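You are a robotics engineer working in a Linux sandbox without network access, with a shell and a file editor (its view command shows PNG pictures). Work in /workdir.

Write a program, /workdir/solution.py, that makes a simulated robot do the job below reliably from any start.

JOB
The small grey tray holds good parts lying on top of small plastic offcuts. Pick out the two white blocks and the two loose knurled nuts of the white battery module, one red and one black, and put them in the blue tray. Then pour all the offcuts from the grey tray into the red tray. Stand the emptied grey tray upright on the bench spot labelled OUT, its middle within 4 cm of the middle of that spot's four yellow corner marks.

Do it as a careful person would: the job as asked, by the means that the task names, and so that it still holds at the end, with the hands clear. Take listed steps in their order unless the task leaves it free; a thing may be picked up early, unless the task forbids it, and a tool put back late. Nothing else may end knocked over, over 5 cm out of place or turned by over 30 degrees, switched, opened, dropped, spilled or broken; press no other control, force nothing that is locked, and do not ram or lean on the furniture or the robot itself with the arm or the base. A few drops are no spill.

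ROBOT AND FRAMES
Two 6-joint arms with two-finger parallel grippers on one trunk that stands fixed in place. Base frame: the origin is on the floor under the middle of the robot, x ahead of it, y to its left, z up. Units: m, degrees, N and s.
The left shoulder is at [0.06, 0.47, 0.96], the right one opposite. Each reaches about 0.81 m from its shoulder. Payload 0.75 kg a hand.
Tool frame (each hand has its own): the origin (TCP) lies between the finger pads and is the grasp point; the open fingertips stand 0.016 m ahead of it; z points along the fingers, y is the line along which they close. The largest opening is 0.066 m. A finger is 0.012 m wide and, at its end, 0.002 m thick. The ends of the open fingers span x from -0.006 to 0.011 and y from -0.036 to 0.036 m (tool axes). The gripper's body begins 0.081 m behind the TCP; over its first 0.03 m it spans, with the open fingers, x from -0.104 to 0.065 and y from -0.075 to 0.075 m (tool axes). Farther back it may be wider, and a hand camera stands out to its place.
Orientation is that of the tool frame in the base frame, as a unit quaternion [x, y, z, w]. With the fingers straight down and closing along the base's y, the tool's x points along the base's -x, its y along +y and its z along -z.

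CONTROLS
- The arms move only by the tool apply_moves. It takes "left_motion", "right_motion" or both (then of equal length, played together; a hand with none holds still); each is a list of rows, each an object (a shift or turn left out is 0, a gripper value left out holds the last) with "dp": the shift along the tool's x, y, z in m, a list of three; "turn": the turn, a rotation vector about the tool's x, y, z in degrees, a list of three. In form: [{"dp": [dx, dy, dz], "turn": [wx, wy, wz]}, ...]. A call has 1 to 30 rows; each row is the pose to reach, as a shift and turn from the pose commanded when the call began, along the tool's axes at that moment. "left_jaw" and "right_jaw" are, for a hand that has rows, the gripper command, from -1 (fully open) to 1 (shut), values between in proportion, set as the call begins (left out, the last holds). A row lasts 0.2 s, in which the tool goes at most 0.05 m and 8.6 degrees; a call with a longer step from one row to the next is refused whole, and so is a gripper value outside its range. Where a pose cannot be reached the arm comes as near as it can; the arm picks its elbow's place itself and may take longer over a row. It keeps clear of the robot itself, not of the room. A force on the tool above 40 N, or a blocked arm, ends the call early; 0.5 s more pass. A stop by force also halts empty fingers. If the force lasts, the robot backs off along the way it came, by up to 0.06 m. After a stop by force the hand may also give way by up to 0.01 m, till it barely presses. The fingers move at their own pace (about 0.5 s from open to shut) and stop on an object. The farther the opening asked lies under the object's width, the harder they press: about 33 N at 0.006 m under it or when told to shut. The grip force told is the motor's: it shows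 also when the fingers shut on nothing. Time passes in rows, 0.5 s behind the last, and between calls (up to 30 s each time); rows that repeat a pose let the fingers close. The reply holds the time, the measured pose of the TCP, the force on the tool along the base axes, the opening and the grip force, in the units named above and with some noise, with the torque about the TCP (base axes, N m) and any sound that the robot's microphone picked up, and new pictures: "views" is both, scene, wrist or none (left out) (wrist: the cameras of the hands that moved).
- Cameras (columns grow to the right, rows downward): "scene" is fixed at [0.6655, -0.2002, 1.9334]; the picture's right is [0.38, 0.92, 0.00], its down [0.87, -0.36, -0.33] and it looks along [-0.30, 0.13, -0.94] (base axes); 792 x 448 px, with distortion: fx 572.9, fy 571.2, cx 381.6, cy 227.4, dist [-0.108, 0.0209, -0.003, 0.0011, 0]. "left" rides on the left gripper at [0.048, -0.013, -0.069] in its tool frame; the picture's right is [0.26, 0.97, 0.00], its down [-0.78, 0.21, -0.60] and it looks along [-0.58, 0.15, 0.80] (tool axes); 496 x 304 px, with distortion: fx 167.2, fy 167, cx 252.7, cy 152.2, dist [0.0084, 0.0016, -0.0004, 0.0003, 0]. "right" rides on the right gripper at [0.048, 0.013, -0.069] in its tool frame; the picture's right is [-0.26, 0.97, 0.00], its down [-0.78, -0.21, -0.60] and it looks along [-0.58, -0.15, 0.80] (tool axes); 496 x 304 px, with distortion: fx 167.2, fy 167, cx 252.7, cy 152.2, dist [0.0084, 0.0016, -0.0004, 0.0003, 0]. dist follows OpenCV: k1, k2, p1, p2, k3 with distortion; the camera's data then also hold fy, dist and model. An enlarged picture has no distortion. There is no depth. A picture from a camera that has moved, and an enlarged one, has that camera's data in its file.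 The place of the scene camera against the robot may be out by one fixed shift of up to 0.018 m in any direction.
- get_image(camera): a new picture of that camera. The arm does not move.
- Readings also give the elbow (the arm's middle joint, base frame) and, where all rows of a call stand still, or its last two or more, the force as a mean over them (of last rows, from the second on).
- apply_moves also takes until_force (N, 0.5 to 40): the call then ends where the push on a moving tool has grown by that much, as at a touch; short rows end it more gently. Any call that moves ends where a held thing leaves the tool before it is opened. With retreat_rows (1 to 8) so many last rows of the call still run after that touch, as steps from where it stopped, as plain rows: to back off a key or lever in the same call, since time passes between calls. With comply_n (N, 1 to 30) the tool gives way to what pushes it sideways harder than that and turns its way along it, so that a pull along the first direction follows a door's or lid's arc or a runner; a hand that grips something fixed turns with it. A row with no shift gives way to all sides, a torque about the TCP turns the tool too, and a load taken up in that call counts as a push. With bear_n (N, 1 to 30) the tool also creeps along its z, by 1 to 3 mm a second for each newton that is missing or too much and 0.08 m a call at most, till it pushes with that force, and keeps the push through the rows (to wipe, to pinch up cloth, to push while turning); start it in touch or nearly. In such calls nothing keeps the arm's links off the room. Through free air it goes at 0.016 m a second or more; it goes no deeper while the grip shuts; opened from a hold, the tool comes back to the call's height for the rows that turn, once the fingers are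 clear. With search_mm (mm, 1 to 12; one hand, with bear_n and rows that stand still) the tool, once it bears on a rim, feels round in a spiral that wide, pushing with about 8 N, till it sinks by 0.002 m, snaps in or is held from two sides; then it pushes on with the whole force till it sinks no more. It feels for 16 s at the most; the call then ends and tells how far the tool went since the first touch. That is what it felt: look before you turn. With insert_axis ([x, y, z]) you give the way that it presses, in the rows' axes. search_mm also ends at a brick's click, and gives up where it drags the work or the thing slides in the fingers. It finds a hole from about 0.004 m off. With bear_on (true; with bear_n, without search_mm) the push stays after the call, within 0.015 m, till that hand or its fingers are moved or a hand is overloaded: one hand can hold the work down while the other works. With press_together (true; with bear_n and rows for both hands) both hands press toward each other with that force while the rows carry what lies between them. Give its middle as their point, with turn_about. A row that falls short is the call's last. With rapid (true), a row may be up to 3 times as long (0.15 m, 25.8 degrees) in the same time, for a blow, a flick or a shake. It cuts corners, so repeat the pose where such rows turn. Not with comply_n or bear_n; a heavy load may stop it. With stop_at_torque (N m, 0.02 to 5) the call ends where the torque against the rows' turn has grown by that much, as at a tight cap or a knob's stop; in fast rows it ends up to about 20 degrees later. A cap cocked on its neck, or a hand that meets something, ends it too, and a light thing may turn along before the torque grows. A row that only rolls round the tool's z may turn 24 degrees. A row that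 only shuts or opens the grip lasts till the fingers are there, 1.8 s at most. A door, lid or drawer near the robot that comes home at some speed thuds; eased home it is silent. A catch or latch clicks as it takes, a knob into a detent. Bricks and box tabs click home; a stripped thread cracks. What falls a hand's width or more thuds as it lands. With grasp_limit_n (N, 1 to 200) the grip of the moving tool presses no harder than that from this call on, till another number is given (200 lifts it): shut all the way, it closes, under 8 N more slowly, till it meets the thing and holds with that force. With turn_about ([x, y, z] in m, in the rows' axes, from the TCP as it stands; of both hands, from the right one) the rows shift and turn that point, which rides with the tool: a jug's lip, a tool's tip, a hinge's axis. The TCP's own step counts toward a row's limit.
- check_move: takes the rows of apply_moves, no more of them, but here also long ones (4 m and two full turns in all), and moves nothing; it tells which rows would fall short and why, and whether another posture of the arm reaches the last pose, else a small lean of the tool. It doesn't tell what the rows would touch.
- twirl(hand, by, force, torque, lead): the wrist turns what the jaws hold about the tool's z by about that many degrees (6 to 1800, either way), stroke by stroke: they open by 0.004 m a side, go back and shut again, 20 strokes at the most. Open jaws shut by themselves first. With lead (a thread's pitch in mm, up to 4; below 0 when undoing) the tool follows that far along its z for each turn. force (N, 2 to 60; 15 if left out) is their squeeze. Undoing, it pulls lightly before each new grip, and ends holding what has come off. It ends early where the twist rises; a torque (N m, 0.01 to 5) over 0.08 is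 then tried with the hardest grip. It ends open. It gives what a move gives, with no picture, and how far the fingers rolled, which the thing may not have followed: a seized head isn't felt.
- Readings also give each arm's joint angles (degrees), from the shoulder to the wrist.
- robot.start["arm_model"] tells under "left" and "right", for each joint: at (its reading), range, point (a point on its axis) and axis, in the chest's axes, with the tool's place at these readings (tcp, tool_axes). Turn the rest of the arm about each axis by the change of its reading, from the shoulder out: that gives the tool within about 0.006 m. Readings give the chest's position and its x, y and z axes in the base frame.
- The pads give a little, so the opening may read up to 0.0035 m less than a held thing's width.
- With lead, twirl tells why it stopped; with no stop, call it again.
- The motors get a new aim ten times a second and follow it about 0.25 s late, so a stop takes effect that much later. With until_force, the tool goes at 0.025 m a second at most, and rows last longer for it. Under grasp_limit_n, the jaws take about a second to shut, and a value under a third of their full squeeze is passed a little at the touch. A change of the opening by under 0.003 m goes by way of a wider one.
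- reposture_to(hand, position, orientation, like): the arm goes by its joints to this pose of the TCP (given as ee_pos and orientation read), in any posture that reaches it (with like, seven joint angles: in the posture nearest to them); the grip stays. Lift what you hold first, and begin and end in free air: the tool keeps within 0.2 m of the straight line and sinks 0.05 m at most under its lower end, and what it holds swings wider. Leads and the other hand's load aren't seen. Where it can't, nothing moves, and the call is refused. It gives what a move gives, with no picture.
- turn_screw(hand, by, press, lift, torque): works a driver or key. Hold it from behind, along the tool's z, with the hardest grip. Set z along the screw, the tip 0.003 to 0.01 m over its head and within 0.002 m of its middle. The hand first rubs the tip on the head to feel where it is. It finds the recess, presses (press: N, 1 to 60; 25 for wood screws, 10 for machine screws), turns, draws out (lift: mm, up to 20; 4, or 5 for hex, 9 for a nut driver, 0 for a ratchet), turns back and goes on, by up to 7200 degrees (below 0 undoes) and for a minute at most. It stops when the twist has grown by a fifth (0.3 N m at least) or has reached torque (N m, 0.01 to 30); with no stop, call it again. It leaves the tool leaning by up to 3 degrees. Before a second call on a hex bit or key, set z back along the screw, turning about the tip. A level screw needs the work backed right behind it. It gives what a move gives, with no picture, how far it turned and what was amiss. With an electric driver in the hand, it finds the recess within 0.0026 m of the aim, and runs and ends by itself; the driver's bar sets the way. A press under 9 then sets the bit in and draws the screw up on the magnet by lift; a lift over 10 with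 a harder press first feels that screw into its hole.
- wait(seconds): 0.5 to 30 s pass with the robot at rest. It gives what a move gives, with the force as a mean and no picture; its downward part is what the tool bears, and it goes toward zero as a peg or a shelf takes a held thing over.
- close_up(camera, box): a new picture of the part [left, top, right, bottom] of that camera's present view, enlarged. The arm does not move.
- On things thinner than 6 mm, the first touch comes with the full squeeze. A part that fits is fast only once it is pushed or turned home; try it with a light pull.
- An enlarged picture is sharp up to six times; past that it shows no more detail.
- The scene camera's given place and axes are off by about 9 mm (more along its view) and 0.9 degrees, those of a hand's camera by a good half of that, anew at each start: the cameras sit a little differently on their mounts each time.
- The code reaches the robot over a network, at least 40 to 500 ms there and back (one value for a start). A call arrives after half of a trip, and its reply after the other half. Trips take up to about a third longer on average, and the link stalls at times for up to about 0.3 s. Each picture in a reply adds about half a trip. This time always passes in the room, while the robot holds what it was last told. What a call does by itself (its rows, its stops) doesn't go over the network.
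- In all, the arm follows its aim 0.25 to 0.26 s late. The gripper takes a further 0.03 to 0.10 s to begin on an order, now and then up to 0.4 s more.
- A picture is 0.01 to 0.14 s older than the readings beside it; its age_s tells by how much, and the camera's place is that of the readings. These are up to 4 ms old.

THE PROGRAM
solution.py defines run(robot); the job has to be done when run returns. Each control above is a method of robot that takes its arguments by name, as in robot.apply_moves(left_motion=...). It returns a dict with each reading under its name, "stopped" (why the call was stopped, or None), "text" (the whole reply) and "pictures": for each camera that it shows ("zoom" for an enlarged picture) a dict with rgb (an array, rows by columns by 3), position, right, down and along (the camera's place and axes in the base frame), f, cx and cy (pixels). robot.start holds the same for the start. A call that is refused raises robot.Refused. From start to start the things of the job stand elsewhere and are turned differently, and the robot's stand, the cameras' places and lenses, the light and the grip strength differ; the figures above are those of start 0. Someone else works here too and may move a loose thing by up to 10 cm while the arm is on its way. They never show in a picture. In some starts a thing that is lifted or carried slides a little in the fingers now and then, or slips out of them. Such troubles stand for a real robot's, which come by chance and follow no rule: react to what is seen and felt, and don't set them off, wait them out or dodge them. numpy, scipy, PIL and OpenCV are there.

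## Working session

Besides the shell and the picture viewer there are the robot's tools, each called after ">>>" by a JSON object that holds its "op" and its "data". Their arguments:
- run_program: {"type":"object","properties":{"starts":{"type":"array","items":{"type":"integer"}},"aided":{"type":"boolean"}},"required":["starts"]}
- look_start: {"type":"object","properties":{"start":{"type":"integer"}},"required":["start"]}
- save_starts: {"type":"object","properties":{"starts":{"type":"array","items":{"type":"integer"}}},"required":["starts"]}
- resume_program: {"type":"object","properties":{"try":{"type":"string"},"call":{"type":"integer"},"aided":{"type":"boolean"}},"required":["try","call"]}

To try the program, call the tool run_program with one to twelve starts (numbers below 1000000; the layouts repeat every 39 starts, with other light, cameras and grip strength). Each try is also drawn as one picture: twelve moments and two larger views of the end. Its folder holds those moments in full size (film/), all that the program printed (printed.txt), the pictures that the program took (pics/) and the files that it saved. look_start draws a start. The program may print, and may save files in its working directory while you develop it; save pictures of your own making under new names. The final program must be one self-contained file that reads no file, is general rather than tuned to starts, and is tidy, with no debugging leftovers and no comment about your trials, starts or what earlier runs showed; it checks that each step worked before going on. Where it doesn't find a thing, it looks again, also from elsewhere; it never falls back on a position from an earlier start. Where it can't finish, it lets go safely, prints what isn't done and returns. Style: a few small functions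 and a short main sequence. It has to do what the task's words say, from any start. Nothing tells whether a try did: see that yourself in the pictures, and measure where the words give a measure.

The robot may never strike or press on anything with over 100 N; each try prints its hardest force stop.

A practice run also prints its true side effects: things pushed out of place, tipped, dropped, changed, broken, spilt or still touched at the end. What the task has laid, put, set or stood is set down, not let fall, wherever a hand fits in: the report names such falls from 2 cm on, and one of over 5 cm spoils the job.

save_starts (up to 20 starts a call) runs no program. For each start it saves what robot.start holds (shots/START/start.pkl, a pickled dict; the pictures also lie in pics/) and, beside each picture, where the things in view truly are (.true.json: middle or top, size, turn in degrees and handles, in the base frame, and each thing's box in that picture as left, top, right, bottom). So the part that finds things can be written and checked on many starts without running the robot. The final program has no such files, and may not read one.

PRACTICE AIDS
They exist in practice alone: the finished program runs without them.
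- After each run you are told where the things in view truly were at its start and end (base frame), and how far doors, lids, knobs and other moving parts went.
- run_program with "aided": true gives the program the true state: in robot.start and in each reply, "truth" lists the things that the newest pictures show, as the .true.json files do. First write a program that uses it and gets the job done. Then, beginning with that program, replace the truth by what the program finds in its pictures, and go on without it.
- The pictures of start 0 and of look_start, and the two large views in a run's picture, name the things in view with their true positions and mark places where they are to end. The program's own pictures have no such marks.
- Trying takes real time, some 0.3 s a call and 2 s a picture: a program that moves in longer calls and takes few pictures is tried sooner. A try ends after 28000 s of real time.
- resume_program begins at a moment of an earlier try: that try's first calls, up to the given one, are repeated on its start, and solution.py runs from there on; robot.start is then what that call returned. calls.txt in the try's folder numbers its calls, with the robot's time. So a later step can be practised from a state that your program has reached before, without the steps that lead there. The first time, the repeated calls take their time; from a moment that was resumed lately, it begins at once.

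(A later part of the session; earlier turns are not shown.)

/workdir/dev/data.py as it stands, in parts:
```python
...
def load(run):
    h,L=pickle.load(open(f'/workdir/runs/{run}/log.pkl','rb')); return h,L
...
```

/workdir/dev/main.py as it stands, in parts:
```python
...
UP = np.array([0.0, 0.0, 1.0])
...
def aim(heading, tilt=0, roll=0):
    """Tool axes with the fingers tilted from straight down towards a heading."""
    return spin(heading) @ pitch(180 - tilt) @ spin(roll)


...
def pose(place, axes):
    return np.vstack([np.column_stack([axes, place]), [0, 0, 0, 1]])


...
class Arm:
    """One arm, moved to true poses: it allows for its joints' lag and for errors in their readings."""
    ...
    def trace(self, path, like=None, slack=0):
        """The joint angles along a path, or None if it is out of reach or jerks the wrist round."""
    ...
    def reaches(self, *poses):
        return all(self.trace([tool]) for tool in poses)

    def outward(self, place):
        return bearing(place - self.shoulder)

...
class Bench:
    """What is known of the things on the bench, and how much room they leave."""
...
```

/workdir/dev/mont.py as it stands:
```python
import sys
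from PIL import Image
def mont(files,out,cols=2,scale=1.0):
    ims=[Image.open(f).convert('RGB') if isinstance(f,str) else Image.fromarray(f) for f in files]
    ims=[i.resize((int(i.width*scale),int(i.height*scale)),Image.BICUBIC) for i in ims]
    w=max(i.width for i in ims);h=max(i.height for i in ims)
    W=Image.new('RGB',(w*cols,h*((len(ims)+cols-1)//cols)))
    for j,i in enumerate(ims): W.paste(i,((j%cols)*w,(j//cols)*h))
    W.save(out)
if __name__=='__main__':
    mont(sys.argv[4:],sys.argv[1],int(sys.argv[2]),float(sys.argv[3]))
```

```bash
cd /workdir && sed -n 420,760p dev/main.py
```

```text
    def inverse(self, tool, like=(0, 0, 0, 0, 60, 0)):
        wrist = tool[:3, 3] - HAND * tool[:3, 2] - self.shoulder
        span, like = np.linalg.norm(wrist), np.array(like[3:])
        angle = lambda a, b, c: np.degrees(np.arccos(np.clip((a * a + b * b - c * c) / (2 * a * b), -1, 1)))
        lean = np.degrees(np.arccos(wrist[2] / span)) - angle(UPPER_ARM, span, FOREARM)
        bend = 180 - angle(UPPER_ARM, FOREARM, span)
        rest = (spin(bearing(wrist)) @ pitch(lean + bend)).T @ tool[:3, :3]
        euler = np.array([bearing(rest[:, 2]), np.degrees(np.arccos(rest[2, 2].clip(-1, 1))),
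                          bearing(rest[2] * (-1, 1, 0))])
        change = min(wrap(euler - like), wrap(euler * (1, -1, 1) + (180, 0, 180) - like),
                     key=lambda c: abs(c).sum())
        return np.r_[bearing(wrist), lean - ELBOW_BEND, bend + ELBOW_BEND, like + change]

    def trace(self, path, like=None, slack=0):
        """The joint angles along a path, or None if it is out of reach or jerks the wrist round."""
        angles = []
        for tool in path:
            q = self.inverse(tool) if like is None else self.inverse(tool, like)
            if (q < LIMITS[0] - SLACK * slack).any() or (q > LIMITS[1] + SLACK * slack).any():
                return None
            if angles and abs(q - like).max() > 30 + 10 * slack:
                return None
            angles.append(like := q)
        return angles

    def reaches(self, *poses):
        return all(self.trace([tool]) for tool in poses)

    def outward(self, place):
        return bearing(place - self.shoulder)

    def note(self, reply):
        self.reply, self.opening = reply, reply[f"{self.side}_width"]
        self.read = pose(reply[f"{self.side}_ee_pos"],
                         Rotation.from_quat(reply[f"{self.side}_orientation"]).as_matrix())
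        self.joints = self.inverse(self.read, np.delete(reply[f"{self.side}_joint angles"], 2) * self.mirror)

    @property
    def angles(self):
        return self.joints + self.offsets

    @property
    def tool(self):
        return self.forward(self.angles)

    def jump(self, tool, like=None):
        """Go through free air by the joints; this also fixes the pose that later rows start from."""
        q = (self.inverse(tool) if like is None else self.inverse(tool, like)) - self.offsets
        self.way = (q > self.joints).astype(int)
        self.aimed = q - self.lag[self.way, range(6)]
        target = self.forward(self.aimed)
        try:
            self.note(self.robot.reposture_to(
                hand=self.side, position=target[:3, 3].tolist(),
                orientation=Rotation.from_matrix(target[:3, :3]).as_quat().tolist(),
                like=np.insert(self.aimed * self.mirror, 2, 0).tolist()))
        except self.robot.Refused as refusal:
            self.aimed = self.joints - self.lag.mean(0)
            raise Trouble(f"the arm can't get there: {refusal}")

    def commands(self, path):
        """The aims that bring the lagging joints along a path of true joint angles."""
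        extreme, aims = self.joints, []
        bias = (self.joints - self.aimed - self.lag[self.way, range(6)]).clip(-0.8, 0.8)
        for q in np.subtract(path, self.offsets):
            onward = (q - extreme) * (2 * self.way - 1)
            self.way = np.where(onward < -0.12, 1 - self.way, self.way)
            extreme = np.where((onward > 0) | (onward < -0.12), q, extreme)
            aims.append(q - self.lag[self.way, range(6)] - bias * np.exp(-abs(q - self.joints) / 10))
        return aims

    def play(self, path, **options):
        """Send commanded poses as rows, in as many calls as it takes."""
        for first in range(0, len(path), 16):
            start, rows = self.forward(self.aimed), path[first:first + 16]
            motion = [dict(zip(("dp", "turn"), (v.tolist() for v in difference(start, row)))) for row in rows]
            self.note(self.robot.apply_moves(**{f"{self.side}_motion": motion}, **options))
            if self.reply["stopped"]:
                why = self.reply["stopped"]
                self.jump(raised(self.tool, 0.015), self.angles)
                raise Trouble(f"a move was stopped: {why}")
            self.aimed = self.inverse(rows[-1], self.angles)

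    def move(self, *poses, opening=None, step=0.03, angle=6.5):
        path = self.trace(straight([self.tool, *poses], step, angle), self.angles, slack=2)
        if path is None:
            raise Trouble("a move is out of reach")
        aims = [self.forward(q) for q in (self.aimed, *self.commands(path))]
        jaw = {} if opening is None else {f"{self.side}_jaw": 1 - 2 * min(opening, JAW) / JAW}
        self.play(straight(aims, 0.048, 7.2), **jaw)
        surprise = (self.joints - self.aimed - self.lag[self.way, range(6)]).clip(-0.8, 0.8)
        self.lag[self.way, range(6)] += 0.25 * surprise
        self.lag = self.lag.clip(LAG - 1.2, LAG + 1.2)

    def lower(self, tool):
        """Come down on a pose slowly, taking out the last error just above it."""
        self.move(raised(tool, 0.007), step=0.012)
        if self.tool[2, 3] > tool[2, 3] + 0.015:
            raise Trouble("something is in the way of the fingers")
        self.move(tool, step=0.005)

    def grip(self, opening):
        self.play([self.forward(self.aimed)] * 2, **{f"{self.side}_jaw": 1 - 2 * min(opening, JAW) / JAW})

    def park(self):
        place = self.shoulder + (0.19, 0.15 * self.sign, 0.19)
        self.jump(pose(place, aim(self.outward(place))))

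    def overlook(self, place, distance, heading):
        """Put the hand camera this far from a place, leaning the hand no more than reach asks for."""
        ahead = np.array([0.048 - 0.26 * distance, 0, 0.966 * distance - 0.069])
        for lean in range(0, 61, 5):
            axes = turn(spin(self.outward(place))[:, 1], -lean) @ aim(heading)
            tool = pose(place - axes @ ahead, axes)
            if self.reaches(tool):
                return tool
        raise Trouble("the place is too far to look at")

    def view(self, points=None):
        """A new picture from the hand, enlarged around the points if any, without fingers and load."""
        if points is None:
            picture = self.robot.get_image(camera=self.side)["pictures"][self.side]
        else:
            box = View(self.robot.start["pictures"][self.side], self.tool @ self.mount).zoom_box(points)
            picture = self.robot.close_up(camera=self.side, box=box)["pictures"]["zoom"]
        view = View(picture, self.tool @ self.mount)
        for own in (fingers(self.opening, [1]), fingers(self.opening, [-1]), self.load):
            if own is not None:
                view.hide(moved(self.tool, own))
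        return view

    def calibrate(self):
        """Find the camera's mount; the brighter of two views leaves only the fingers dark."""
        before = self.robot.start["pictures"][self.side]["rgb"]
        picture = self.robot.get_image(camera=self.side)["pictures"][self.side]
        given = np.linalg.inv(self.read) @ camera_of(picture)
        self.mount = fit_mount(View({**picture, "rgb": np.maximum(before, picture["rgb"])}, given), self.opening)
        if self.mount is None:
            raise Trouble("the fingers' outline is not clear in the hand camera")
        levers = np.transpose([self.forward(self.joints + d)[:3, 3] - self.read[:3, 3] for d in np.eye(6)])
        self.doubt = np.linalg.inv(np.eye(6) / 1.6 ** 2 + levers.T @ levers / 0.005 ** 2)

    def fit_tray(self, view, tray, reaches):
        """Fit the tray's place and the joints' offsets to its outline. Returns the tray or None."""
        hull = tray.hull()
        frame = lambda x: pose((*x[6:8], BENCH), spin(x[8]))
        camera = lambda x: np.linalg.inv(frame(x)) @ self.forward(self.joints + x[:6]) @ self.mount

        def model(near):
            segments = silhouette(hull, camera(near)[:3, 3])
            return lambda x: view.pixels(segments, camera(x))

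        information = np.diag(np.r_[np.zeros(6), 0.02 ** -2, 0.02 ** -2, 10.0 ** -2])
        information[:6, :6] = np.linalg.inv(self.doubt + np.eye(6) * 0.12 ** 2)
        cue, least = ("olive", 0.008) if tray.kind == "grey" else (tray.kind, 0.2)
        x, information, matched, seen = fit_edges(view.cue(cue), model, np.r_[self.offsets, tray.place[:2], tray.yaw],
                                                  information, reaches, least)
        if matched.sum() < max(8, 0.65 * seen.sum()):
            return None
        self.offsets, self.doubt = x[:6], np.linalg.inv(information)[:6, :6]
        view.camera = self.tool @ self.mount
        return Box(tray.kind, x[6:8], x[8])


# ---------------------------------------------------------------- the bench

class Bench:
    """What is known of the things on the bench, and how much room they leave."""

    def __init__(self, robot):
        self.robot, self.shift = robot, np.zeros(3)
        self.trays, self.spot, self.clutter = {}, None, None
        self.sorted = []

    def view(self, points=None):
        """A new picture from the scene camera, enlarged around the points if any."""
        corrected = lambda picture: View(picture, pose(self.shift, np.eye(3)) @ camera_of(picture))
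        if points is None:
            return corrected(self.robot.get_image(camera="scene")["pictures"]["scene"])
        box = corrected(self.robot.start["pictures"]["scene"]).zoom_box(points)
        return corrected(self.robot.close_up(camera="scene", box=box)["pictures"]["zoom"])

    def discover(self, view):
        """Search a whole view for the trays and the spot. Tells whether all are known now."""
        for kind in {"red", "blue", "grey"} - set(self.trays):
            bonus = (lambda places: red_speck_near(view, places)) if kind == "grey" else None
            if tray := find_tray(view, kind, (0.48, 0), (0.28, 0.7), bonus=bonus):
                self.trays[kind] = tray
        if self.spot is None:
            self.spot = find_spot(view, (0.6, 0), (0.25, 0.6))
        return len(self.trays) == 3 and self.spot is not None

    def has_moved(self, kind):
        """Look for a tray with the scene camera, and note its new place if it has left the old one."""
        old = self.trays[kind]
        near = lambda places: 0.1 * (np.linalg.norm(places - old.place, axis=-1) < 0.022)
        new = find_tray(self.view(), kind, old.place, 0.15, old.yaw, near) or old
        if np.linalg.norm(new.place - old.place) > 0.022 or abs(new.yaw - old.yaw) > 12:
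            self.trays[kind] = new
        return self.trays[kind] is not old

    def map_clutter(self, view):
        """Map the distance to the robot's base and to all large outlines beyond the trays."""
        places = grid((0.5, 0), (0.5, 1.0), 0.004, BENCH)
        for tray in self.trays.values():
            view.hide(moved(tray.frame, tray.corners()))
        image = view.at(view.log, places)
        unseen = cv2.dilate(np.isnan(image[..., 0]).astype("u1"), disc(7)) > 0
        edges = cv2.Canny((np.nan_to_num(image) * 45).astype("u1"), 14, 24) * ~unseen
        edges[places[..., 0] < np.mean([tray.place[0] for tray in self.trays.values()]) + 0.04] = 0
        edges[cv2.dilate((view.at(view.cue("yellow"), places) > 0.15).astype("u1"), disc(5)) > 0] = 0
        _, labels, stats, _ = cv2.connectedComponentsWithStats(cv2.dilate(edges, disc(5)))
        solid = (edges > 0) & (stats[labels, 2:4].max(-1) > 21) | (places[..., 0] < 0.17)
        self.clutter = cv2.distanceTransform((~solid).astype("u1"), cv2.DIST_L2, 5) * 0.004

    def to_clutter(self, points):
        cells = np.round(((points - self.shift)[..., :2] - (0, -1.0)) / 0.004).astype(int).clip(0, (250, 500))
        return self.clutter[cells[..., 0], cells[..., 1]]

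    def sorted_parts(self):
        blue = self.trays["blue"]
        return [Box(kind, moved(blue.frame, place), blue.yaw + yaw, FLOOR) for kind, place, yaw in self.sorted]

    def note_sorted(self, parts):
        blue = self.trays["blue"]
        self.sorted = [(part.kind, moved(np.linalg.inv(blue.frame), part.place), part.yaw - blue.yaw) for part in parts]

    def missing(self):
        return list((Counter(GOOD_PARTS) - Counter(kind for kind, *_ in self.sorted)).elements())

    def room(self, tool, opening, boxes):
        """The least gap between the hand and the clutter or these boxes; fingers may go into trays."""
        tips = fingers(opening)
        points = moved(tool, np.r_[tips, BODY])
        gaps = np.maximum(self.to_clutter(points), points[:, 2] - CLUTTER_TOP)
        for box in boxes:
            aside = box.outside(points)
            if box.kind not in GOOD_PARTS:
                aside[:len(tips)] = np.maximum(aside, -aside - WALL)[:len(tips)]
            gaps = np.minimum(gaps, np.maximum(aside, points[:, 2] - box.top))
        return min(gaps[:len(tips)].min(), gaps[len(tips):].min() - 0.003)

    def flying(self, tool, load, margin=0.014):
        """The lowest pose above or below this one in which hand and load clear all that is under them."""
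        points = moved(tool, np.r_[BODY, load])
        ground = np.where(self.to_clutter(points) < 0.02, CLUTTER_TOP, BENCH + 0.006)
        for box in (*self.trays.values(), *self.sorted_parts()):
            ground = np.maximum(ground, box.top * (box.outside(points) < 0.022))
        return raised(tool, (ground + margin - points[:, 2]).max())

    def route(self, start, end, load):
        """A way between two poses that arches over all that lies between them."""
        path = [start, *straight([start, end], 0.025, 6)]
        heights = np.array([max(tool[2, 3], self.flying(tool, load)[2, 3]) for tool in path])
        for _ in range(300):
            heights[1:-1] = np.maximum(heights[1:-1], (heights[2:] + heights[:-2]) / 2)
        return [raised(tool, height - tool[2, 3]) for tool, height in zip(path, heights)]


# ---------------------------------------------------------------- plans

def best(options):
    """The last item of the option whose first item, its cost, is least; None without options."""
    return min(options, key=lambda option: option[0], default=(None,))[-1]


def plan_grasp(bench, arm, part, others):
    """The pose and opening that take a part with the most room around the fingers."""
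    block, options = part.kind == "block", []
    touch = part.place + UP * (0.0115 if block else 0.0085)
    headings = part.yaw + np.arange(0, 360, 90) if block else bench.trays["grey"].yaw + np.arange(0, 360, 15)
    for heading, tilt in product(headings, (0, 10, -10, 20, -20, 30, -30, 40)):
        axes, swing = aim(heading, tilt), abs(wrap(heading - arm.outward(touch)))
        tool = pose(touch - axes @ (PAD - UP * 0.004), axes)
        if swing > 110 or not arm.reaches(tool, raised(tool, 0.05)):
            continue
        width = part.size[int(abs(wrap(heading - part.yaw, 180)) < 45)]
        for spare in (0.004, 0.0055, 0.007):
            room = min(spare, bench.room(tool, width + 2 * spare, [*bench.trays.values(), *others]))
            if room > 0:
                cost = -room - 0.1 * spare + 5e-5 * abs(tilt) + 5e-6 * swing + 0.1 * width
                options.append((cost, (tool, width + 2 * spare, width)))
    return best(options)


def free_patches(bench, arm, to_come):
    """Free places in the blue tray, handiest first, except that the handiest are kept for parts to come."""
    blue, grey = bench.trays["blue"], bench.trays["grey"]
    apart = lambda place, others: all(np.linalg.norm((place - other)[:2]) > 0.039 for other in others)
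    effort = lambda place: np.linalg.norm(place - grey.place) + 3 * max(0.55, np.linalg.norm(place - arm.shoulder))
    places = moved(blue.frame, grid((0, 0), np.divide(blue.size[:2], 2) - 0.035, 0.0134, 0).reshape(-1, 3))
    places = sorted((p for p in places if apart(p, [part.place for part in bench.sorted_parts()])), key=effort)
    kept = []
    for place in places:
        if len(kept) < to_come and apart(place, kept):
            kept.append(place)
    return [place for place in places if apart(place, kept)] + places


def plan_drop(bench, arm, to_come):
    """The pose that rests the load on a free patch of the blue tray's floor."""
    boxes = [*bench.trays.values(), *bench.sorted_parts()]
    lowest = np.r_[arm.load, fingers(arm.opening)[:4] + UP * 0.002]
    for place, tilt in product(free_patches(bench, arm, to_come), range(0, 51, 5)):
        axes = aim(arm.outward(place), tilt)
        tool = pose(place - axes @ arm.load.mean(0), axes)
        tool = raised(tool, FLOOR + 0.002 - moved(tool, lowest)[:, 2].min())
        if arm.reaches(tool) and arm.trace([raised(tool, 0.035)], slack=1) \
                and bench.room(tool, arm.opening + 0.014, boxes) > 0.003:
            return tool
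    return None


def pour_path(bench, hold, target, heading, rise, roll, count):
    """Roll the held tray over, its lowest corner as close above the target as the hand allows."""
    size, load = SIZES["grey"], moved(hold, Box("grey", (0, 0), 0).corners())
    tilt = np.degrees(np.arccos(-hold[2, 2]))
    down = -(aim(heading, tilt + rise, roll) @ hold[:3, :3])[2]
    spout = np.r_[np.sign(down[:2]) * (np.divide(size[:2], 2) - 0.015), size[2] + 0.03]
    path = []
    for s in np.linspace(0, 1, count):
        axes = aim(heading, tilt + s * rise, s * roll)
        path.append(bench.flying(pose(target - axes @ moved(hold, spout * min(1, 1.6 * s)), axes), load, 0.018))
    return path


def plan_pour(bench, arm, start, hold):
    """The cost and poses of the best pour into the red tray, from these joint angles with this hold."""
    red, tool, options = bench.trays["red"], arm.forward(start), {}
    side, steep = -np.sign(hold[1, 3]), 50 - np.degrees(np.arccos(-hold[2, 2]))
    targets = grid((0, 0), (0.08, 0.027), 0.027, 0).reshape(-1, 3)
    for local, swing, (rise, roll) in product(targets, range(-90, 91, 15), ((42, 155), (52, 140))):
        target = moved(red.frame, local)
        shape = (target, arm.outward(target) + swing, rise + 2 * steep, side * roll)
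        first, last = pour_path(bench, hold, *shape, 2)
        if arm.reaches(first) and arm.trace([last], slack=1):
            fall = moved(last @ hold, Box("grey", (0, 0), 0).corners())[:, 2].min() - FLOOR
            around = abs(wrap(shape[1] - bearing(tool[:3, 2])))
            cost = 20 * fall + 25 * red.outside(target) + 4 * abs(local[0]) + around / 150
            options.setdefault((swing, roll), []).append((cost, shape))
    cheapest = lambda group: sorted(group, key=lambda option: option[0])
```

```bash
cd /workdir && sed -n 760,1200p dev/main.py; cat dev/tail.py; cat dev/build.sh
```

```text
    cheapest = lambda group: sorted(group, key=lambda option: option[0])
    for cost, shape in cheapest(option for group in options.values() for option in cheapest(group)[:2]):
        path = pour_path(bench, hold, *shape, 28)
        if arm.trace(straight([tool, path[0]], 0.03, 6) + path, start):
            return cost, path
    return None


def plan_stand(bench, arm, hold):
    """The cost and the pose of the best way to stand the held tray on the spot."""
    options = []
    for shift, yaw in product(grid((0, 0), 0.012, 0.012, 0).reshape(-1, 3), range(0, 360, 10)):
        tray = Box("grey", bench.spot + shift, yaw)
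        tool = tray.frame @ np.linalg.inv(hold)
        if abs(wrap(bearing(tool[:3, 2]) - arm.outward(tray.place))) < 80 and arm.reaches(tool, raised(tool, 0.045)):
            room = min(bench.room(tool, PINCH_OPENING, [bench.trays["red"], bench.trays["blue"]]),
                       bench.to_clutter(moved(tray.frame, tray.corners())).min(), 0.03)
            if room > 0.003:
                cost = 40 * np.linalg.norm(shift) - 80 * room + abs(wrap(yaw - 90, 180)) / 60
                options.append((cost, (cost, tool)))
    return best(options)


def plan_pinch(bench, arm, to_pour):
    """The pose that pinches a wall of the grey tray so that the rest of the job is within reach."""
    tray, options = bench.trays["grey"], []
    for side, way in product(range(4), (90, -90)):
        out = tray.yaw + 90 * side
        place = tray.place + spin(out) @ (tray.size[side % 2] / 2 - WALL / 2, 0.005 * np.sign(way), 0.036)
        tools = {tilt: pose(place, aim(out + way, tilt)) for tilt in (50, 43, 36)}
        rooms = {tilt: min(0.0025, bench.room(tool, PINCH_OPENING, bench.trays.values())) for tilt, tool in tools.items()}
        tilt = max(rooms, key=rooms.get)
        tool, hold = tools[tilt], np.linalg.inv(tools[tilt]) @ tray.frame
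        if rooms[tilt] < 0 or abs(wrap(out + way - arm.outward(place))) > 80 or not arm.reaches(tool, raised(tool, 0.06)):
            continue
        stand = plan_stand(bench, arm, hold)
        pour = plan_pour(bench, arm, arm.inverse(tool), hold) if to_pour else (0,)
        if pour and (stand or to_pour):
            options.append((pour[0] + (stand[0] if stand else 20) - 500 * rooms[tilt] + side % 2, tool))
    return best(options)


# ---------------------------------------------------------------- steps

def travel(bench, arm, tool, opening=None):
    """Take the hand and its load to a pose, or as little above it as is safe."""
    load = fingers(opening or arm.opening) if arm.load is None else arm.load
    arm.move(*bench.route(arm.tool, tool, load), opening=opening if arm.load is None else None)


def let_go(bench, arm):
    """Open the fingers a little and lift them clear."""
    arm.load = None
    arm.grip(arm.opening + 0.014)
    arm.move(raised(arm.tool, max(0.01, bench.flying(arm.tool, fingers(arm.opening), 0.024)[2, 3] - arm.tool[2, 3])))


def survey(bench, arms):
    """Find the trays and the spot, from the hands too if the scene camera misses one."""
    for arm in arms:
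        arm.park()
    scene = bench.view()
    complete = bench.discover(scene) or bench.discover(bench.view())
    for arm, y in product(arms, (0.3, 0.0)):
        if not complete:
            place = np.array([0.5, y * arm.sign, BENCH])
            arm.jump(arm.overlook(place, 0.36, arm.outward(place)))
            picture = bench.robot.get_image(camera=arm.side)["pictures"][arm.side]
            complete = bench.discover(View(picture, camera_of(picture)))
            arm.park()
    if not complete:
        raise Trouble("the three trays and the spot are not all in sight")
    bench.map_clutter(scene)


def locate(bench, arm, kind):
    """Find a tray from above, wherever it is now, and return the hand's view of it."""
    for attempt in range(4):
        old, outward = bench.trays[kind], arm.outward(bench.trays[kind].place)
        heading = outward + wrap(old.yaw - 90 - outward, 180)
        travel(bench, arm, arm.overlook(old.place, VIEW_FROM[kind] + 0.025 * attempt, heading), JAW)
        view = arm.view()
        found = find_tray(view, kind, old.place, 0.14, old.yaw)
        tray = found and arm.fit_tray(view, found, (10, 6, 4, 3, 2.5))
        bench.trays[kind] = tray or found or old
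        if tray and np.linalg.norm(tray.place - old.place) < 0.2 * VIEW_FROM[kind]:
            return view
        if not found:
            bench.has_moved(kind)
    raise Trouble(f"the {kind} tray is not where it was seen")


def look_closely(bench, arm, kind):
    """Check a tray's place and the arm's offsets in an enlarged view, and return that."""
    old = bench.trays[kind]
    view = arm.view(moved(old.frame, old.corners() * 1.15))
    tray = arm.fit_tray(view, old, (16, 10, 6, 4, 4))
    if tray is None or np.linalg.norm(tray.place - old.place) > 0.015:
        raise Trouble(f"the {kind} tray has moved")
    bench.trays[kind] = tray
    return view


def parts_in(bench, arm, kind):
    """The good parts that lie in a tray, blocks first."""
    locate(bench, arm, kind)
    view, tray = look_closely(bench, arm, kind), bench.trays[kind]
    return [part for sort in Counter(GOOD_PARTS) for part in find_parts(view, sort, tray.place, 0.6 * tray.size[0], tray)]


def align(bench, arm):
    """Find the spot's marks from the hand, and bring the scene camera in line with that."""
    travel(bench, arm, arm.overlook(bench.spot, 0.28, arm.outward(bench.spot)))
    spot = find_spot(arm.view(), bench.spot, 0.06)
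    if spot is not None:
        bench.shift += spot - bench.spot
        bench.spot = spot


def take(bench, arm, part, others):
    """Grasp a part after a second look from just above it."""
    plan = plan_grasp(bench, arm, part, others)
    if plan is None:
        raise Trouble(f"no room for the fingers around the {part.kind}")
    tool, opening, width = plan
    travel(bench, arm, tool, opening)
    again = find_parts(look_closely(bench, arm, "grey"), part.kind, part.place, 0.04, bench.trays["grey"])
    seen = best((np.linalg.norm(new.place - part.place), new) for new in again)
    if seen is None or np.linalg.norm(seen.place - part.place) > 0.012:
        raise Trouble(f"the {part.kind} is not where it was seen")
    shift = pose(seen.place - part.place, np.eye(3))
    arm.lower(shift @ tool)
    arm.grip(0)
    if not 0.01 < arm.opening < width + 0.005:
        raise Trouble(f"the fingers have not closed on the {part.kind}")
    arm.load = moved(np.linalg.inv(arm.tool) @ shift @ part.frame, part.corners())
    arm.move(bench.flying(arm.tool, arm.load, 0.018))


def put(bench, arm, to_come):
    """Carry the held part to the blue tray and set it down there."""
    for attempt in range(4):
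        tool = plan_drop(bench, arm, to_come + attempt // 2)
        if tool is None:
            raise Trouble("no free patch of the blue tray is within reach")
        local = np.linalg.inv(bench.trays["blue"].frame) @ tool
        try:
            travel(bench, arm, raised(tool, 0.03))
            look_closely(bench, arm, "blue")
            arm.lower(bench.trays["blue"].frame @ local)
            return let_go(bench, arm)
        except Trouble:
            if arm.opening < 0.01:
                raise
            locate(bench, arm, "blue")
    raise Trouble("the part can't be set down in the blue tray")


def sort_parts(bench, arm):
    """Move the good parts from the grey tray to the blue one."""
    for _ in range(8):
        try:
            bench.note_sorted(parts_in(bench, arm, "blue"))
            if not bench.missing():
                return
            parts = [part for part in parts_in(bench, arm, "grey") if part.kind in bench.missing()]
            if not parts:
                raise Trouble("no good part is seen in the grey tray")
            take(bench, arm, parts[0], parts[1:])
            put(bench, arm, len(bench.missing()) - 1)
        except Trouble as trouble:
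            print("Trying again:", trouble)
            let_go(bench, arm)


def pinch(bench, arm, to_pour):
    """Pinch a wall of the grey tray. Returns the tray's pose in the tool frame."""
    locate(bench, arm, "grey")
    look_closely(bench, arm, "grey")
    tool = plan_pinch(bench, arm, to_pour)
    if tool is None:
        raise Trouble("no wall of the grey tray can be pinched")
    local = np.linalg.inv(bench.trays["grey"].frame) @ tool
    travel(bench, arm, tool, PINCH_OPENING)
    look_closely(bench, arm, "grey")
    arm.lower(bench.trays["grey"].frame @ local)
    arm.grip(0)
    tray = bench.trays.pop("grey")
    hold = np.linalg.inv(arm.tool) @ tray.frame
    arm.load = moved(hold, tray.corners())
    return hold


def pour(bench, arm, hold):
    """Empty the held tray into the red one and turn it upright again."""
    for _ in range(3):
        _, path = plan_pour(bench, arm, arm.angles, hold)
        travel(bench, arm, path[0])
        if not bench.has_moved("red"):
            break
    arm.move(*path)
    arm.move(*path[-2:-5:-1], *path[-3:])
    arm.move(*path[::-1])


def stand(bench, arm, hold):
    """Set the held tray down on the spot and let go."""
    _, tool = plan_stand(bench, arm, hold)
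    travel(bench, arm, raised(tool, 0.03))
    arm.lower(raised(tool, -0.001))
    bench.trays["grey"] = Box("grey", (arm.tool @ hold)[:3, 3], bearing((arm.tool @ hold)[:3, 0]))
    let_go(bench, arm)


def run(robot):
    bench, arms = Bench(robot), [Arm(robot, side) for side in ("left", "right")]
    try:
        survey(bench, arms)
        grey = bench.trays["grey"]
        arm = arms[int(grey.place[1] < 0)]
        arm.jump(arm.overlook(grey.place, 0.175, 0))
        arm.calibrate()
        locate(bench, arm, "grey")
        align(bench, arm)
        sort_parts(bench, arm)
        locate(bench, arm, "red")
        hold = pinch(bench, arm, True)
        pour(bench, arm, hold)
        stand(bench, arm, hold)
        arm.park()
    except Trouble as trouble:
        print("Not done:", trouble)


# ---- development logging
import pickle as _pk, traceback as _tb, time as _time
np.set_printoptions(precision=1, suppress=True, linewidth=220)
_LOG, _LINES = [], []
def _say(*a):
    _LINES.append(' '.join(str(x) for x in a))
class _Rb:
    def __init__(s, r): s.r, s.start, s.Refused, s.clock = r, r.start, r.Refused, 0
    def __getattr__(s, n):
        def f(**k):
            o = getattr(s.r, n)(**k); s.clock = o.get('clock', s.clock); _LOG.append((n, k, o)); return o
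        return f
def _wrap(owner, name, show):
    g = owner if isinstance(owner, dict) else None
    f = g[name] if g else getattr(owner, name)
    def w(*a, **k):
        t = _time.process_time()
        try: r = f(*a, **k)
        except Trouble as e:
            _say('#%d' % len(_LOG), name, 'TROUBLE', e); raise
        s = show(r, *a, **k)
        if s is not None: _say('#%d' % len(_LOG), '%.0fs' % _R[0].clock, name, s, ('cpu %.1f' % (_time.process_time() - t)) * (_time.process_time() - t > 1.5))
        return r
    if g: g[name] = w
    else: setattr(owner, name, w)
_R = [None]
_bx = lambda b: 'None' if b is None else '%s%s%.0f' % (b.kind, b.place[:2] * 1e3, b.yaw)
_tl = lambda t: 'None' if t is None else '%s h%.0f t%.0f' % (t[:3, 3] * 1e3, bearing(t[:3, 2] - t[:3, 0]), np.degrees(np.arccos(np.clip(-t[2, 2], -1, 1))))
_err = lambda arm, t: 'err %s %s F%s' % ((arm.tool[:3, 3] - t[:3, 3]) * 1e3, difference(t, arm.tool)[1], np.round(arm.reply[arm.side + '_ft_force']).astype(int))
G = globals()
_wrap(Arm, 'move', lambda r, arm, *p, **k: _tl(p[-1]) + ' ' + _err(arm, p[-1]) + ' w%.1f' % (arm.opening * 1e3))
_wrap(Arm, 'jump', lambda r, arm, t, *a: _tl(t) + ' ' + _err(arm, t))
_wrap(Arm, 'grip', lambda r, arm, o: '%.1f -> %.1f %s' % (o * 1e3, arm.opening * 1e3, _tl(arm.tool)))
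_wrap(Arm, 'calibrate', lambda r, arm: str(arm.mount[:3, 3] * 1e3))
_wrap(Arm, 'fit_tray', lambda r, arm, *a: _bx(r) + ' off %s' % arm.offsets)
_wrap(Bench, 'has_moved', lambda r, b, k: '%s %s' % (r, _bx(b.trays[k])))
_wrap(Bench, 'discover', lambda r, b, v: ' '.join(map(_bx, b.trays.values())) + ' spot %s' % (None if b.spot is None else b.spot[:2] * 1e3))
_wrap(G, 'find_parts', lambda r, v, k, *a: ' '.join(map(_bx, r)) if r else None)
_wrap(G, 'align', lambda r, b, *a: 'shift %s spot %s' % (b.shift * 1e3, b.spot * 1e3))
_wrap(G, 'plan_grasp', lambda r, *a: 'None' if r is None else _tl(r[0]) + ' o%.0f' % (r[1] * 1e3))
_wrap(G, 'plan_drop', lambda r, *a: _tl(r))
_wrap(G, 'plan_pinch', lambda r, *a: _tl(r))
_wrap(G, 'look_closely', lambda *a: None)
_wrap(Arm, 'lower', lambda *a: None)
_wrap(Arm, 'play', lambda *a, **k: None)
_run = run
def run(robot):
    _R[0] = r = _Rb(robot)
    try: _run(r)
    except Exception: print(_tb.format_exc()[-900:])
    finally:
        open('log.txt', 'w').write('\n'.join(_LINES) + '\n')
        _pk.dump((robot.start, _LOG), open('log.pkl', 'wb'))
        print('calls', len(_LOG), 'clock', r.clock)
cd /workdir; if [ "$1" = final ]; then cp dev/main.py solution.py; else cat dev/main.py dev/tail.py > solution.py; fi; python -c "import ast;ast.parse(open('/workdir/solution.py').read())"
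```

```bash
cd /workdir && cat dev/t24.py; cat dev/ds.py; cat dev/collect2.py; cat dev/show.py; cat dev/t15.py; cat dev/replay.py; ls runs; nproc
```

```text
from ds import *
np.set_printoptions(precision=1,suppress=True,linewidth=200); rd=main.roundness; pos=[];neg=[];n=0;P=[]
for run,it,v,tray in part_views(sys.argv[1] if sys.argv[1:] else '*'):
    if tray is None: continue
    want=Counter(it['taken']) if tray.kind=='blue' else Counter(GOOD_PARTS)-Counter(it['taken']); n+=1
    for k in Counter(GOOD_PARTS):
        f=find_parts(v,k,tray.place,.6*tray.size[0],tray)
        if k in it['kinds'] and len(f)!=want[k] and (len(it['kinds'])>1 or not f): print(run,it['i'],tray.kind,k,len(f),'want',want[k],[(p.place-tray.place)[:2]*1e3 for p in f])
    if tray.kind=='grey':
        pl=grid(tray.place,.07,.0007,FLOOR+.015); d,r=[inside_view(v,v.cue(x),pl,tray) for x in('dark','red nut')]; s=roundness(d,16)*(cv2.blur(np.nan_to_num(r,nan=1),(15,15))<.25)
        b=pl[np.unravel_index(s.argmax(),s.shape)]; near=np.linalg.norm((pl-tray.place-(-.016,-.001,0))[...,:2],axis=-1)<.012
        if want['black nut'] and 'black nut' in it['kinds']: pos.append(s[near].max()); P.append((b-tray.place)[:2]*1e3)
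        neg.append(s[~near].max())
print(n,'pos',np.sort(pos)[:8]*10,np.median(pos),'neg',np.sort(neg)[-6:]*10,'P',np.median(P,0),np.percentile(P,[5,95],axis=0).ravel())
import sys,glob,pickle; sys.path.insert(0,'/workdir/dev')
from main import *; import main; from mont import mont
TR=pickle.load(open('/workdir/dev/layouts.pkl','rb'))
def items(pattern='*'):
    for f in sorted(glob.glob(f'/workdir/dev/sets/{pattern}.pkl')):
        run=f.split('/')[-1][:-4]; n=int(run.split('start')[1]); start=pickle.load(open(f'/workdir/shots/{n%39}/start.pkl','rb'))
        for it in pickle.load(open(f,'rb')):
            class Rb: pass
            r=Rb(); r.start=start; arm=Arm(r,it['side'])
            for k in('joints','offsets','doubt','mount','opening'): setattr(arm,k,it[k])
            v=View(it['picture'],arm.tool@arm.mount)
            for side in (1,-1): v.hide(moved(arm.tool,fingers(arm.opening,[side])))
            yield run,it,arm,v,np.r_[TR[n%39]['scrap tray'][:2],BENCH]
def part_views(pattern='*'):
    for f in sorted(glob.glob(f'/workdir/dev/parts/{pattern}.pkl')):
        for it in pickle.load(open(f,'rb')):
            v=View(it['picture'],it['camera']); v.log[np.unpackbits(it['mask'])[:v.log[...,0].size].reshape(v.log.shape[:2])>0]=np.nan
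            yield f.split('/')[-1][:-4],it,v,it['tray'] and Box(*it['tray'])
"""Gather the views that parts were searched in."""
import sys,glob,os,pickle; sys.path.insert(0,'/workdir/dev')
from replay import *
os.makedirs('dev/parts',exist_ok=True)
for d in sorted(glob.glob('runs/0[1-9]*_start*')):
    run=d.split('/')[1]; out=f'dev/parts/{run}.pkl'
    if os.path.exists(out) or not os.path.exists(d+'/log.pkl'): continue
    items={}; taken=[]
    def patch(M,r):
        fp=M.find_parts; tk=M.take
        def w(view,kind,centre,half,tray=None):
            items.setdefault(r.i,dict(i=r.i,picture=view.picture,camera=view.camera,mask=np.packbits(np.isnan(view.log[...,0])),tray=tray and (tray.kind,tray.place,tray.yaw),taken=list(taken),kinds=[]))['kinds'].append(kind)
            return fp(view,kind,centre,half,tray)
        def t(bench,arm,part,*a):
            o=tk(bench,arm,part,*a); taken.append(part.kind); return o
        def stop(*a): raise End
        M.find_parts=w; M.take=t; M.plan_pinch=stop; M.print=lambda *a:None
    replay(run,None,patch); pickle.dump(list(items.values()),open(out,'wb')); print(run,len(items),end='; ')
"""show.py cols scale run:call,call ..."""
import sys,pickle; sys.path.insert(0,'/workdir/dev')
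from mont import mont
ims=[]
for a in sys.argv[3:]:
    run,ids=a.split(':'); L=pickle.load(open(f'/workdir/runs/{run}/log.pkl','rb'))[1]
    ims+=[list(L[int(i)-1][2]['pictures'].values())[0]['rgb'] for i in ids.split(',')]
mont(ims,'/workdir/dev/a.png',int(sys.argv[1]),float(sys.argv[2]))
import sys,pickle,time; sys.path.insert(0,'/workdir/dev')
from main import *
np.set_printoptions(precision=0,suppress=True,linewidth=200)
S=pickle.load(open('dev/t14.pkl','rb')); TR=pickle.load(open('dev/layouts.pkl','rb'))
class Rb: pass
for i in map(int,sys.argv[1:]) if sys.argv[1:] else range(39):
    r=Rb(); r.start=pickle.load(open(f'shots/{i}/start.pkl','rb')); b=Bench(r); b.trays,b.spot,b.clutter=S[i]; b.clutter=b.clutter.astype('f4')
    g=b.trays['grey']=Box('grey',TR[i%39]['scrap tray'][:2],90); arm=Arm(r,'left' if g.place[1]>0 else 'right'); t0=time.time()
    parts=[Box('block',g.place+(0,-.034,0),90,.889),Box('block',g.place+(0,.035,0),90,.889),Box('red nut',g.place+(.016,-.002,0),0,.887),Box('black nut',g.place+(-.016,-.001,0),0,.887)]
    s='%2d %s'%(i,arm.side[0])
    for k,p in enumerate(parts):
        t,o,w=plan_grasp(b,arm,p,parts[k+1:]); arm.opening=w; load=moved(np.linalg.inv(t)@p.frame,p.corners()); d=plan_drop(b,arm,load,3-k)
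        s+=' h%4.0f o%2.0f'%(bearing(-t[:3,0]),o*1e3)*0+(' t%2.0f'%np.degrees(np.arccos(-d[2,2])) if d is not None else ' NONE')
        if d is not None: b.note_sorted(Box(p.kind,moved(d,load.mean(0)),bearing(-d[:3,0])))
    t1=time.time(); t=plan_pinch(b,arm,True)
    if t is None: print(s,'NO PINCH'); continue
    hold=np.linalg.inv(t)@g.frame; c,path=plan_pour(b,arm,arm.inverse(t),hold); st=plan_stand(b,arm,hold); L=path[-1]@hold
    s+=' | pinch %s t%.0f room %.1f'%((t[:2,3]-g.place[:2])*1e3,np.degrees(np.arccos(-t[2,2])),1e3*b.room(t,PINCH_OPENING,b.trays.values()))
    s+=' | pour c%.1f head %4.0f tilt %3.0f tip %3.0f lip %.3f'%(c,bearing(path[-1][:3,2]),np.degrees(np.arccos(-path[-1][2,2])),np.degrees(np.arccos(L[2,2])),moved(L,g.corners())[:,2].min())
    s+=' | stand '+('c%.1f yaw %.0f off %.0f'%(st[0],bearing((st[1]@hold)[:3,0]),1e3*np.linalg.norm((st[1]@hold)[:2,3]-b.spot[:2])) if st else 'NONE')
    print(s,'%.1f %.1fs'%(t1-t0,time.time()-t1))
"""replay(run, upto): rerun a run's own solution.py on its logged replies; returns its globals and the live objects."""
import sys,pickle,types,numpy as np
class End(BaseException): pass
class Fake:
    class Refused(Exception): pass
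    def __init__(s,run,upto=None):
        s.start,s.log=pickle.load(open(f'/workdir/runs/{run}/log.pkl','rb')); s.i=0; s.upto=upto or len(s.log)
    def __getattr__(s,n):
        def f(**k):
            if s.i>=s.upto: raise End
            name,_,o=s.log[s.i]; s.i+=1
            if name!=n: print('diverged at',s.i,name,n); raise End
            return o
        return f
def replay(run,upto=None,patch=None,src=None):
    code=open(src or f'/workdir/runs/{run}/solution.py').read().split('# ---- development logging')[0]
    M=types.ModuleType('m'); exec(compile(code,'m','exec'),M.__dict__); live={}
    for c in('Bench','Arm'):
        def hook(cls):
            init=cls.__init__
            def w(self,*a): init(self,*a); live[getattr(self,'side','bench')]=self
            cls.__init__=w
        hook(getattr(M,c))
    r=Fake(run,upto)
    if patch: patch(M,r)
    try: M.run(r)
    except End: pass
    return M,live,r
003_start0
004_start0
005_start1
005_start15
005_start18
005_start3
008_start1
009_start1
010_start1
011_start1
011_start3
012_start0
012_start13
012_start2
012_start38
012_start4
012_start7
013_start2
013_start38
013_start39
013_start45
2
```

```bash
cd /workdir && python dev/show.py 3 0.6 013_start39:84 013_start45:67,85 012_start2:86,91,96
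```

```text
(no output)
```

View /workdir/dev/a.png

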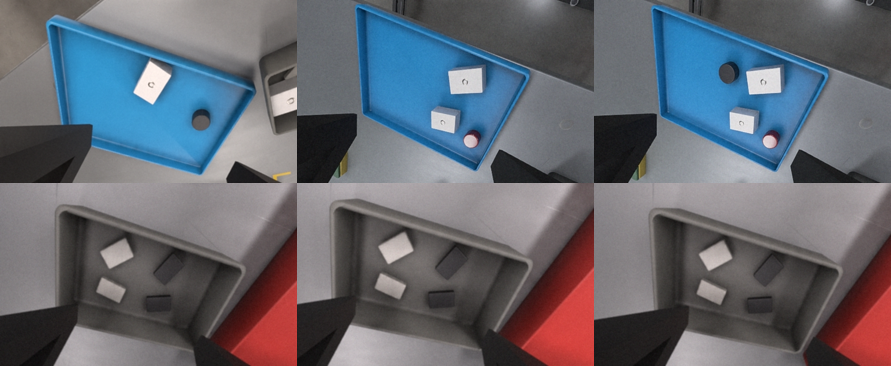

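```bash
cd /workdir && cat > dev/t25.py <<'E'
import sys,pickle,time; sys.path.insert(0,'/workdir/dev')
from main import *
np.set_printoptions(precision=0,suppress=True,linewidth=200)
S=pickle.load(open('dev/t14.pkl','rb')); TR=pickle.load(open('dev/layouts.pkl','rb'))
class Rb: pass
print(TR[29].keys())
for i in map(int,sys.argv[1:]):
    r=Rb(); r.start=pickle.load(open(f'shots/{i}/start.pkl','rb')); b=Bench(r); b.trays,b.spot,b.clutter=S[i]
    g=b.trays['grey']; arm=Arm(r,'left' if g.place[1]>0 else 'right'); blue=b.trays['blue']
    print(i,'grey',g.place*1e3,'blue',blue.place*1e3,blue.yaw)
    for x in np.arange(-.05,.051,.02):
        row=''
        for y in np.arange(.085,-.086,-.01):
            p=blue.place+(x,y,.012); t=[t for t in range(0,61,5) if arm.reaches(pose(p,aim(arm.outward(p),t))) and arm.trace([pose(p+UP*.035,aim(arm.outward(p),t))],slack=1)]
            row+=' %2d'%t[0] if t else '  .'
        print(row)
E
python dev/t25.py 29 25 9 36 22
```

```text
dict_keys(['spacer block', 'busbar tray', 'knurled terminal nut', 'scrap tray', 'reject tray', 'plastic offcut', 'outfeed spot'])
29 grey [476. 154. 880.] blue [ 544. -148.  880.] 90
 35 35 40 40 45 45 50 50 55 60  .  .  .  .  .  .  .  .
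 35 40 40 45 45 50 55 60  .  .  .  .  .  .  .  .  .  .
 40 45 45 50 50 55 60  .  .  .  .  .  .  .  .  .  .  .
 45 50 50 55 60  .  .  .  .  .  .  .  .  .  .  .  .  .
 50 55 60  .  .  .  .  .  .  .  .  .  .  .  .  .  .  .
 60  .  .  .  .  .  .  .  .  .  .  .  .  .  .  .  .  .
25 grey [422. 102. 880.] blue [ 420. -200.  880.] 165
 25 30 30 35 35 40 40 45 45 50 55  .  .  .  .  .  .  .
 30 30 35 35 40 40 45 45 50 55 60  .  .  .  .  .  .  .
 30 35 35 40 40 45 50 50 55 60  .  .  .  .  .  .  .  .
 35 35 40 40 45 50 50 55  .  .  .  .  .  .  .  .  .  .
 40 40 45 45 50 55 55  .  .  .  .  .  .  .  .  .  .  .
 40 45 45 50 55 60  .  .  .  .  .  .  .  .  .  .  .  .
9 grey [428.  98. 880.] blue [ 414. -200.  880.] 110
 25 30 30 35 35 40 40 45 45 50 55 60  .  .  .  .  .  .
 30 30 35 35 40 40 45 45 50 55 60  .  .  .  .  .  .  .
 30 35 35 40 40 45 45 50 55 60  .  .  .  .  .  .  .  .
 35 35 40 40 45 45 50 55 60  .  .  .  .  .  .  .  .  .
 35 40 40 45 45 50 55 60  .  .  .  .  .  .  .  .  .  .
 40 45 45 50 50 55  .  .  .  .  .  .  .  .  .  .  .  .
36 grey [478. 154. 880.] blue [ 450. -130.  880.] 75
 15 15 20 20 25 25 25 30 30 35 40 40 45 45 50 55 60  .
 15 20 20 25 25 30 30 35 35 40 40 45 45 50 55 60  .  .
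 20 20 25 25 30 30 35 35 40 40 45 45 50 55 60  .  .  .
 25 25 25 30 30 35 35 40 40 45 45 50 55 60  .  .  .  .
 25 30 30 35 35 40 40 45 45 50 50 55  .  .  .  .  .  .
 30 30 35 35 40 40 45 45 50 55 60  .  .  .  .  .  .  .
22 grey [428.  98. 880.] blue [ 388. -194.  880.] 0
 20 25 25 30 30 35 35 40 40 45 45 50 55  .  .  .  .  .
 25 25 30 30 35 35 40 40 45 45 50 55 60  .  .  .  .  .
 25 30 30 35 35 40 40 45 45 50 55 60  .  .  .  .  .  .
 30 30 35 35 40 40 45 45 50 55 60  .  .  .  .  .  .  .
 30 35 35 40 40 45 45 50 55 60  .  .  .  .  .  .  .  .
 35 35 40 40 45 50 50 55 60  .  .  .  .  .  .  .  .  .
```

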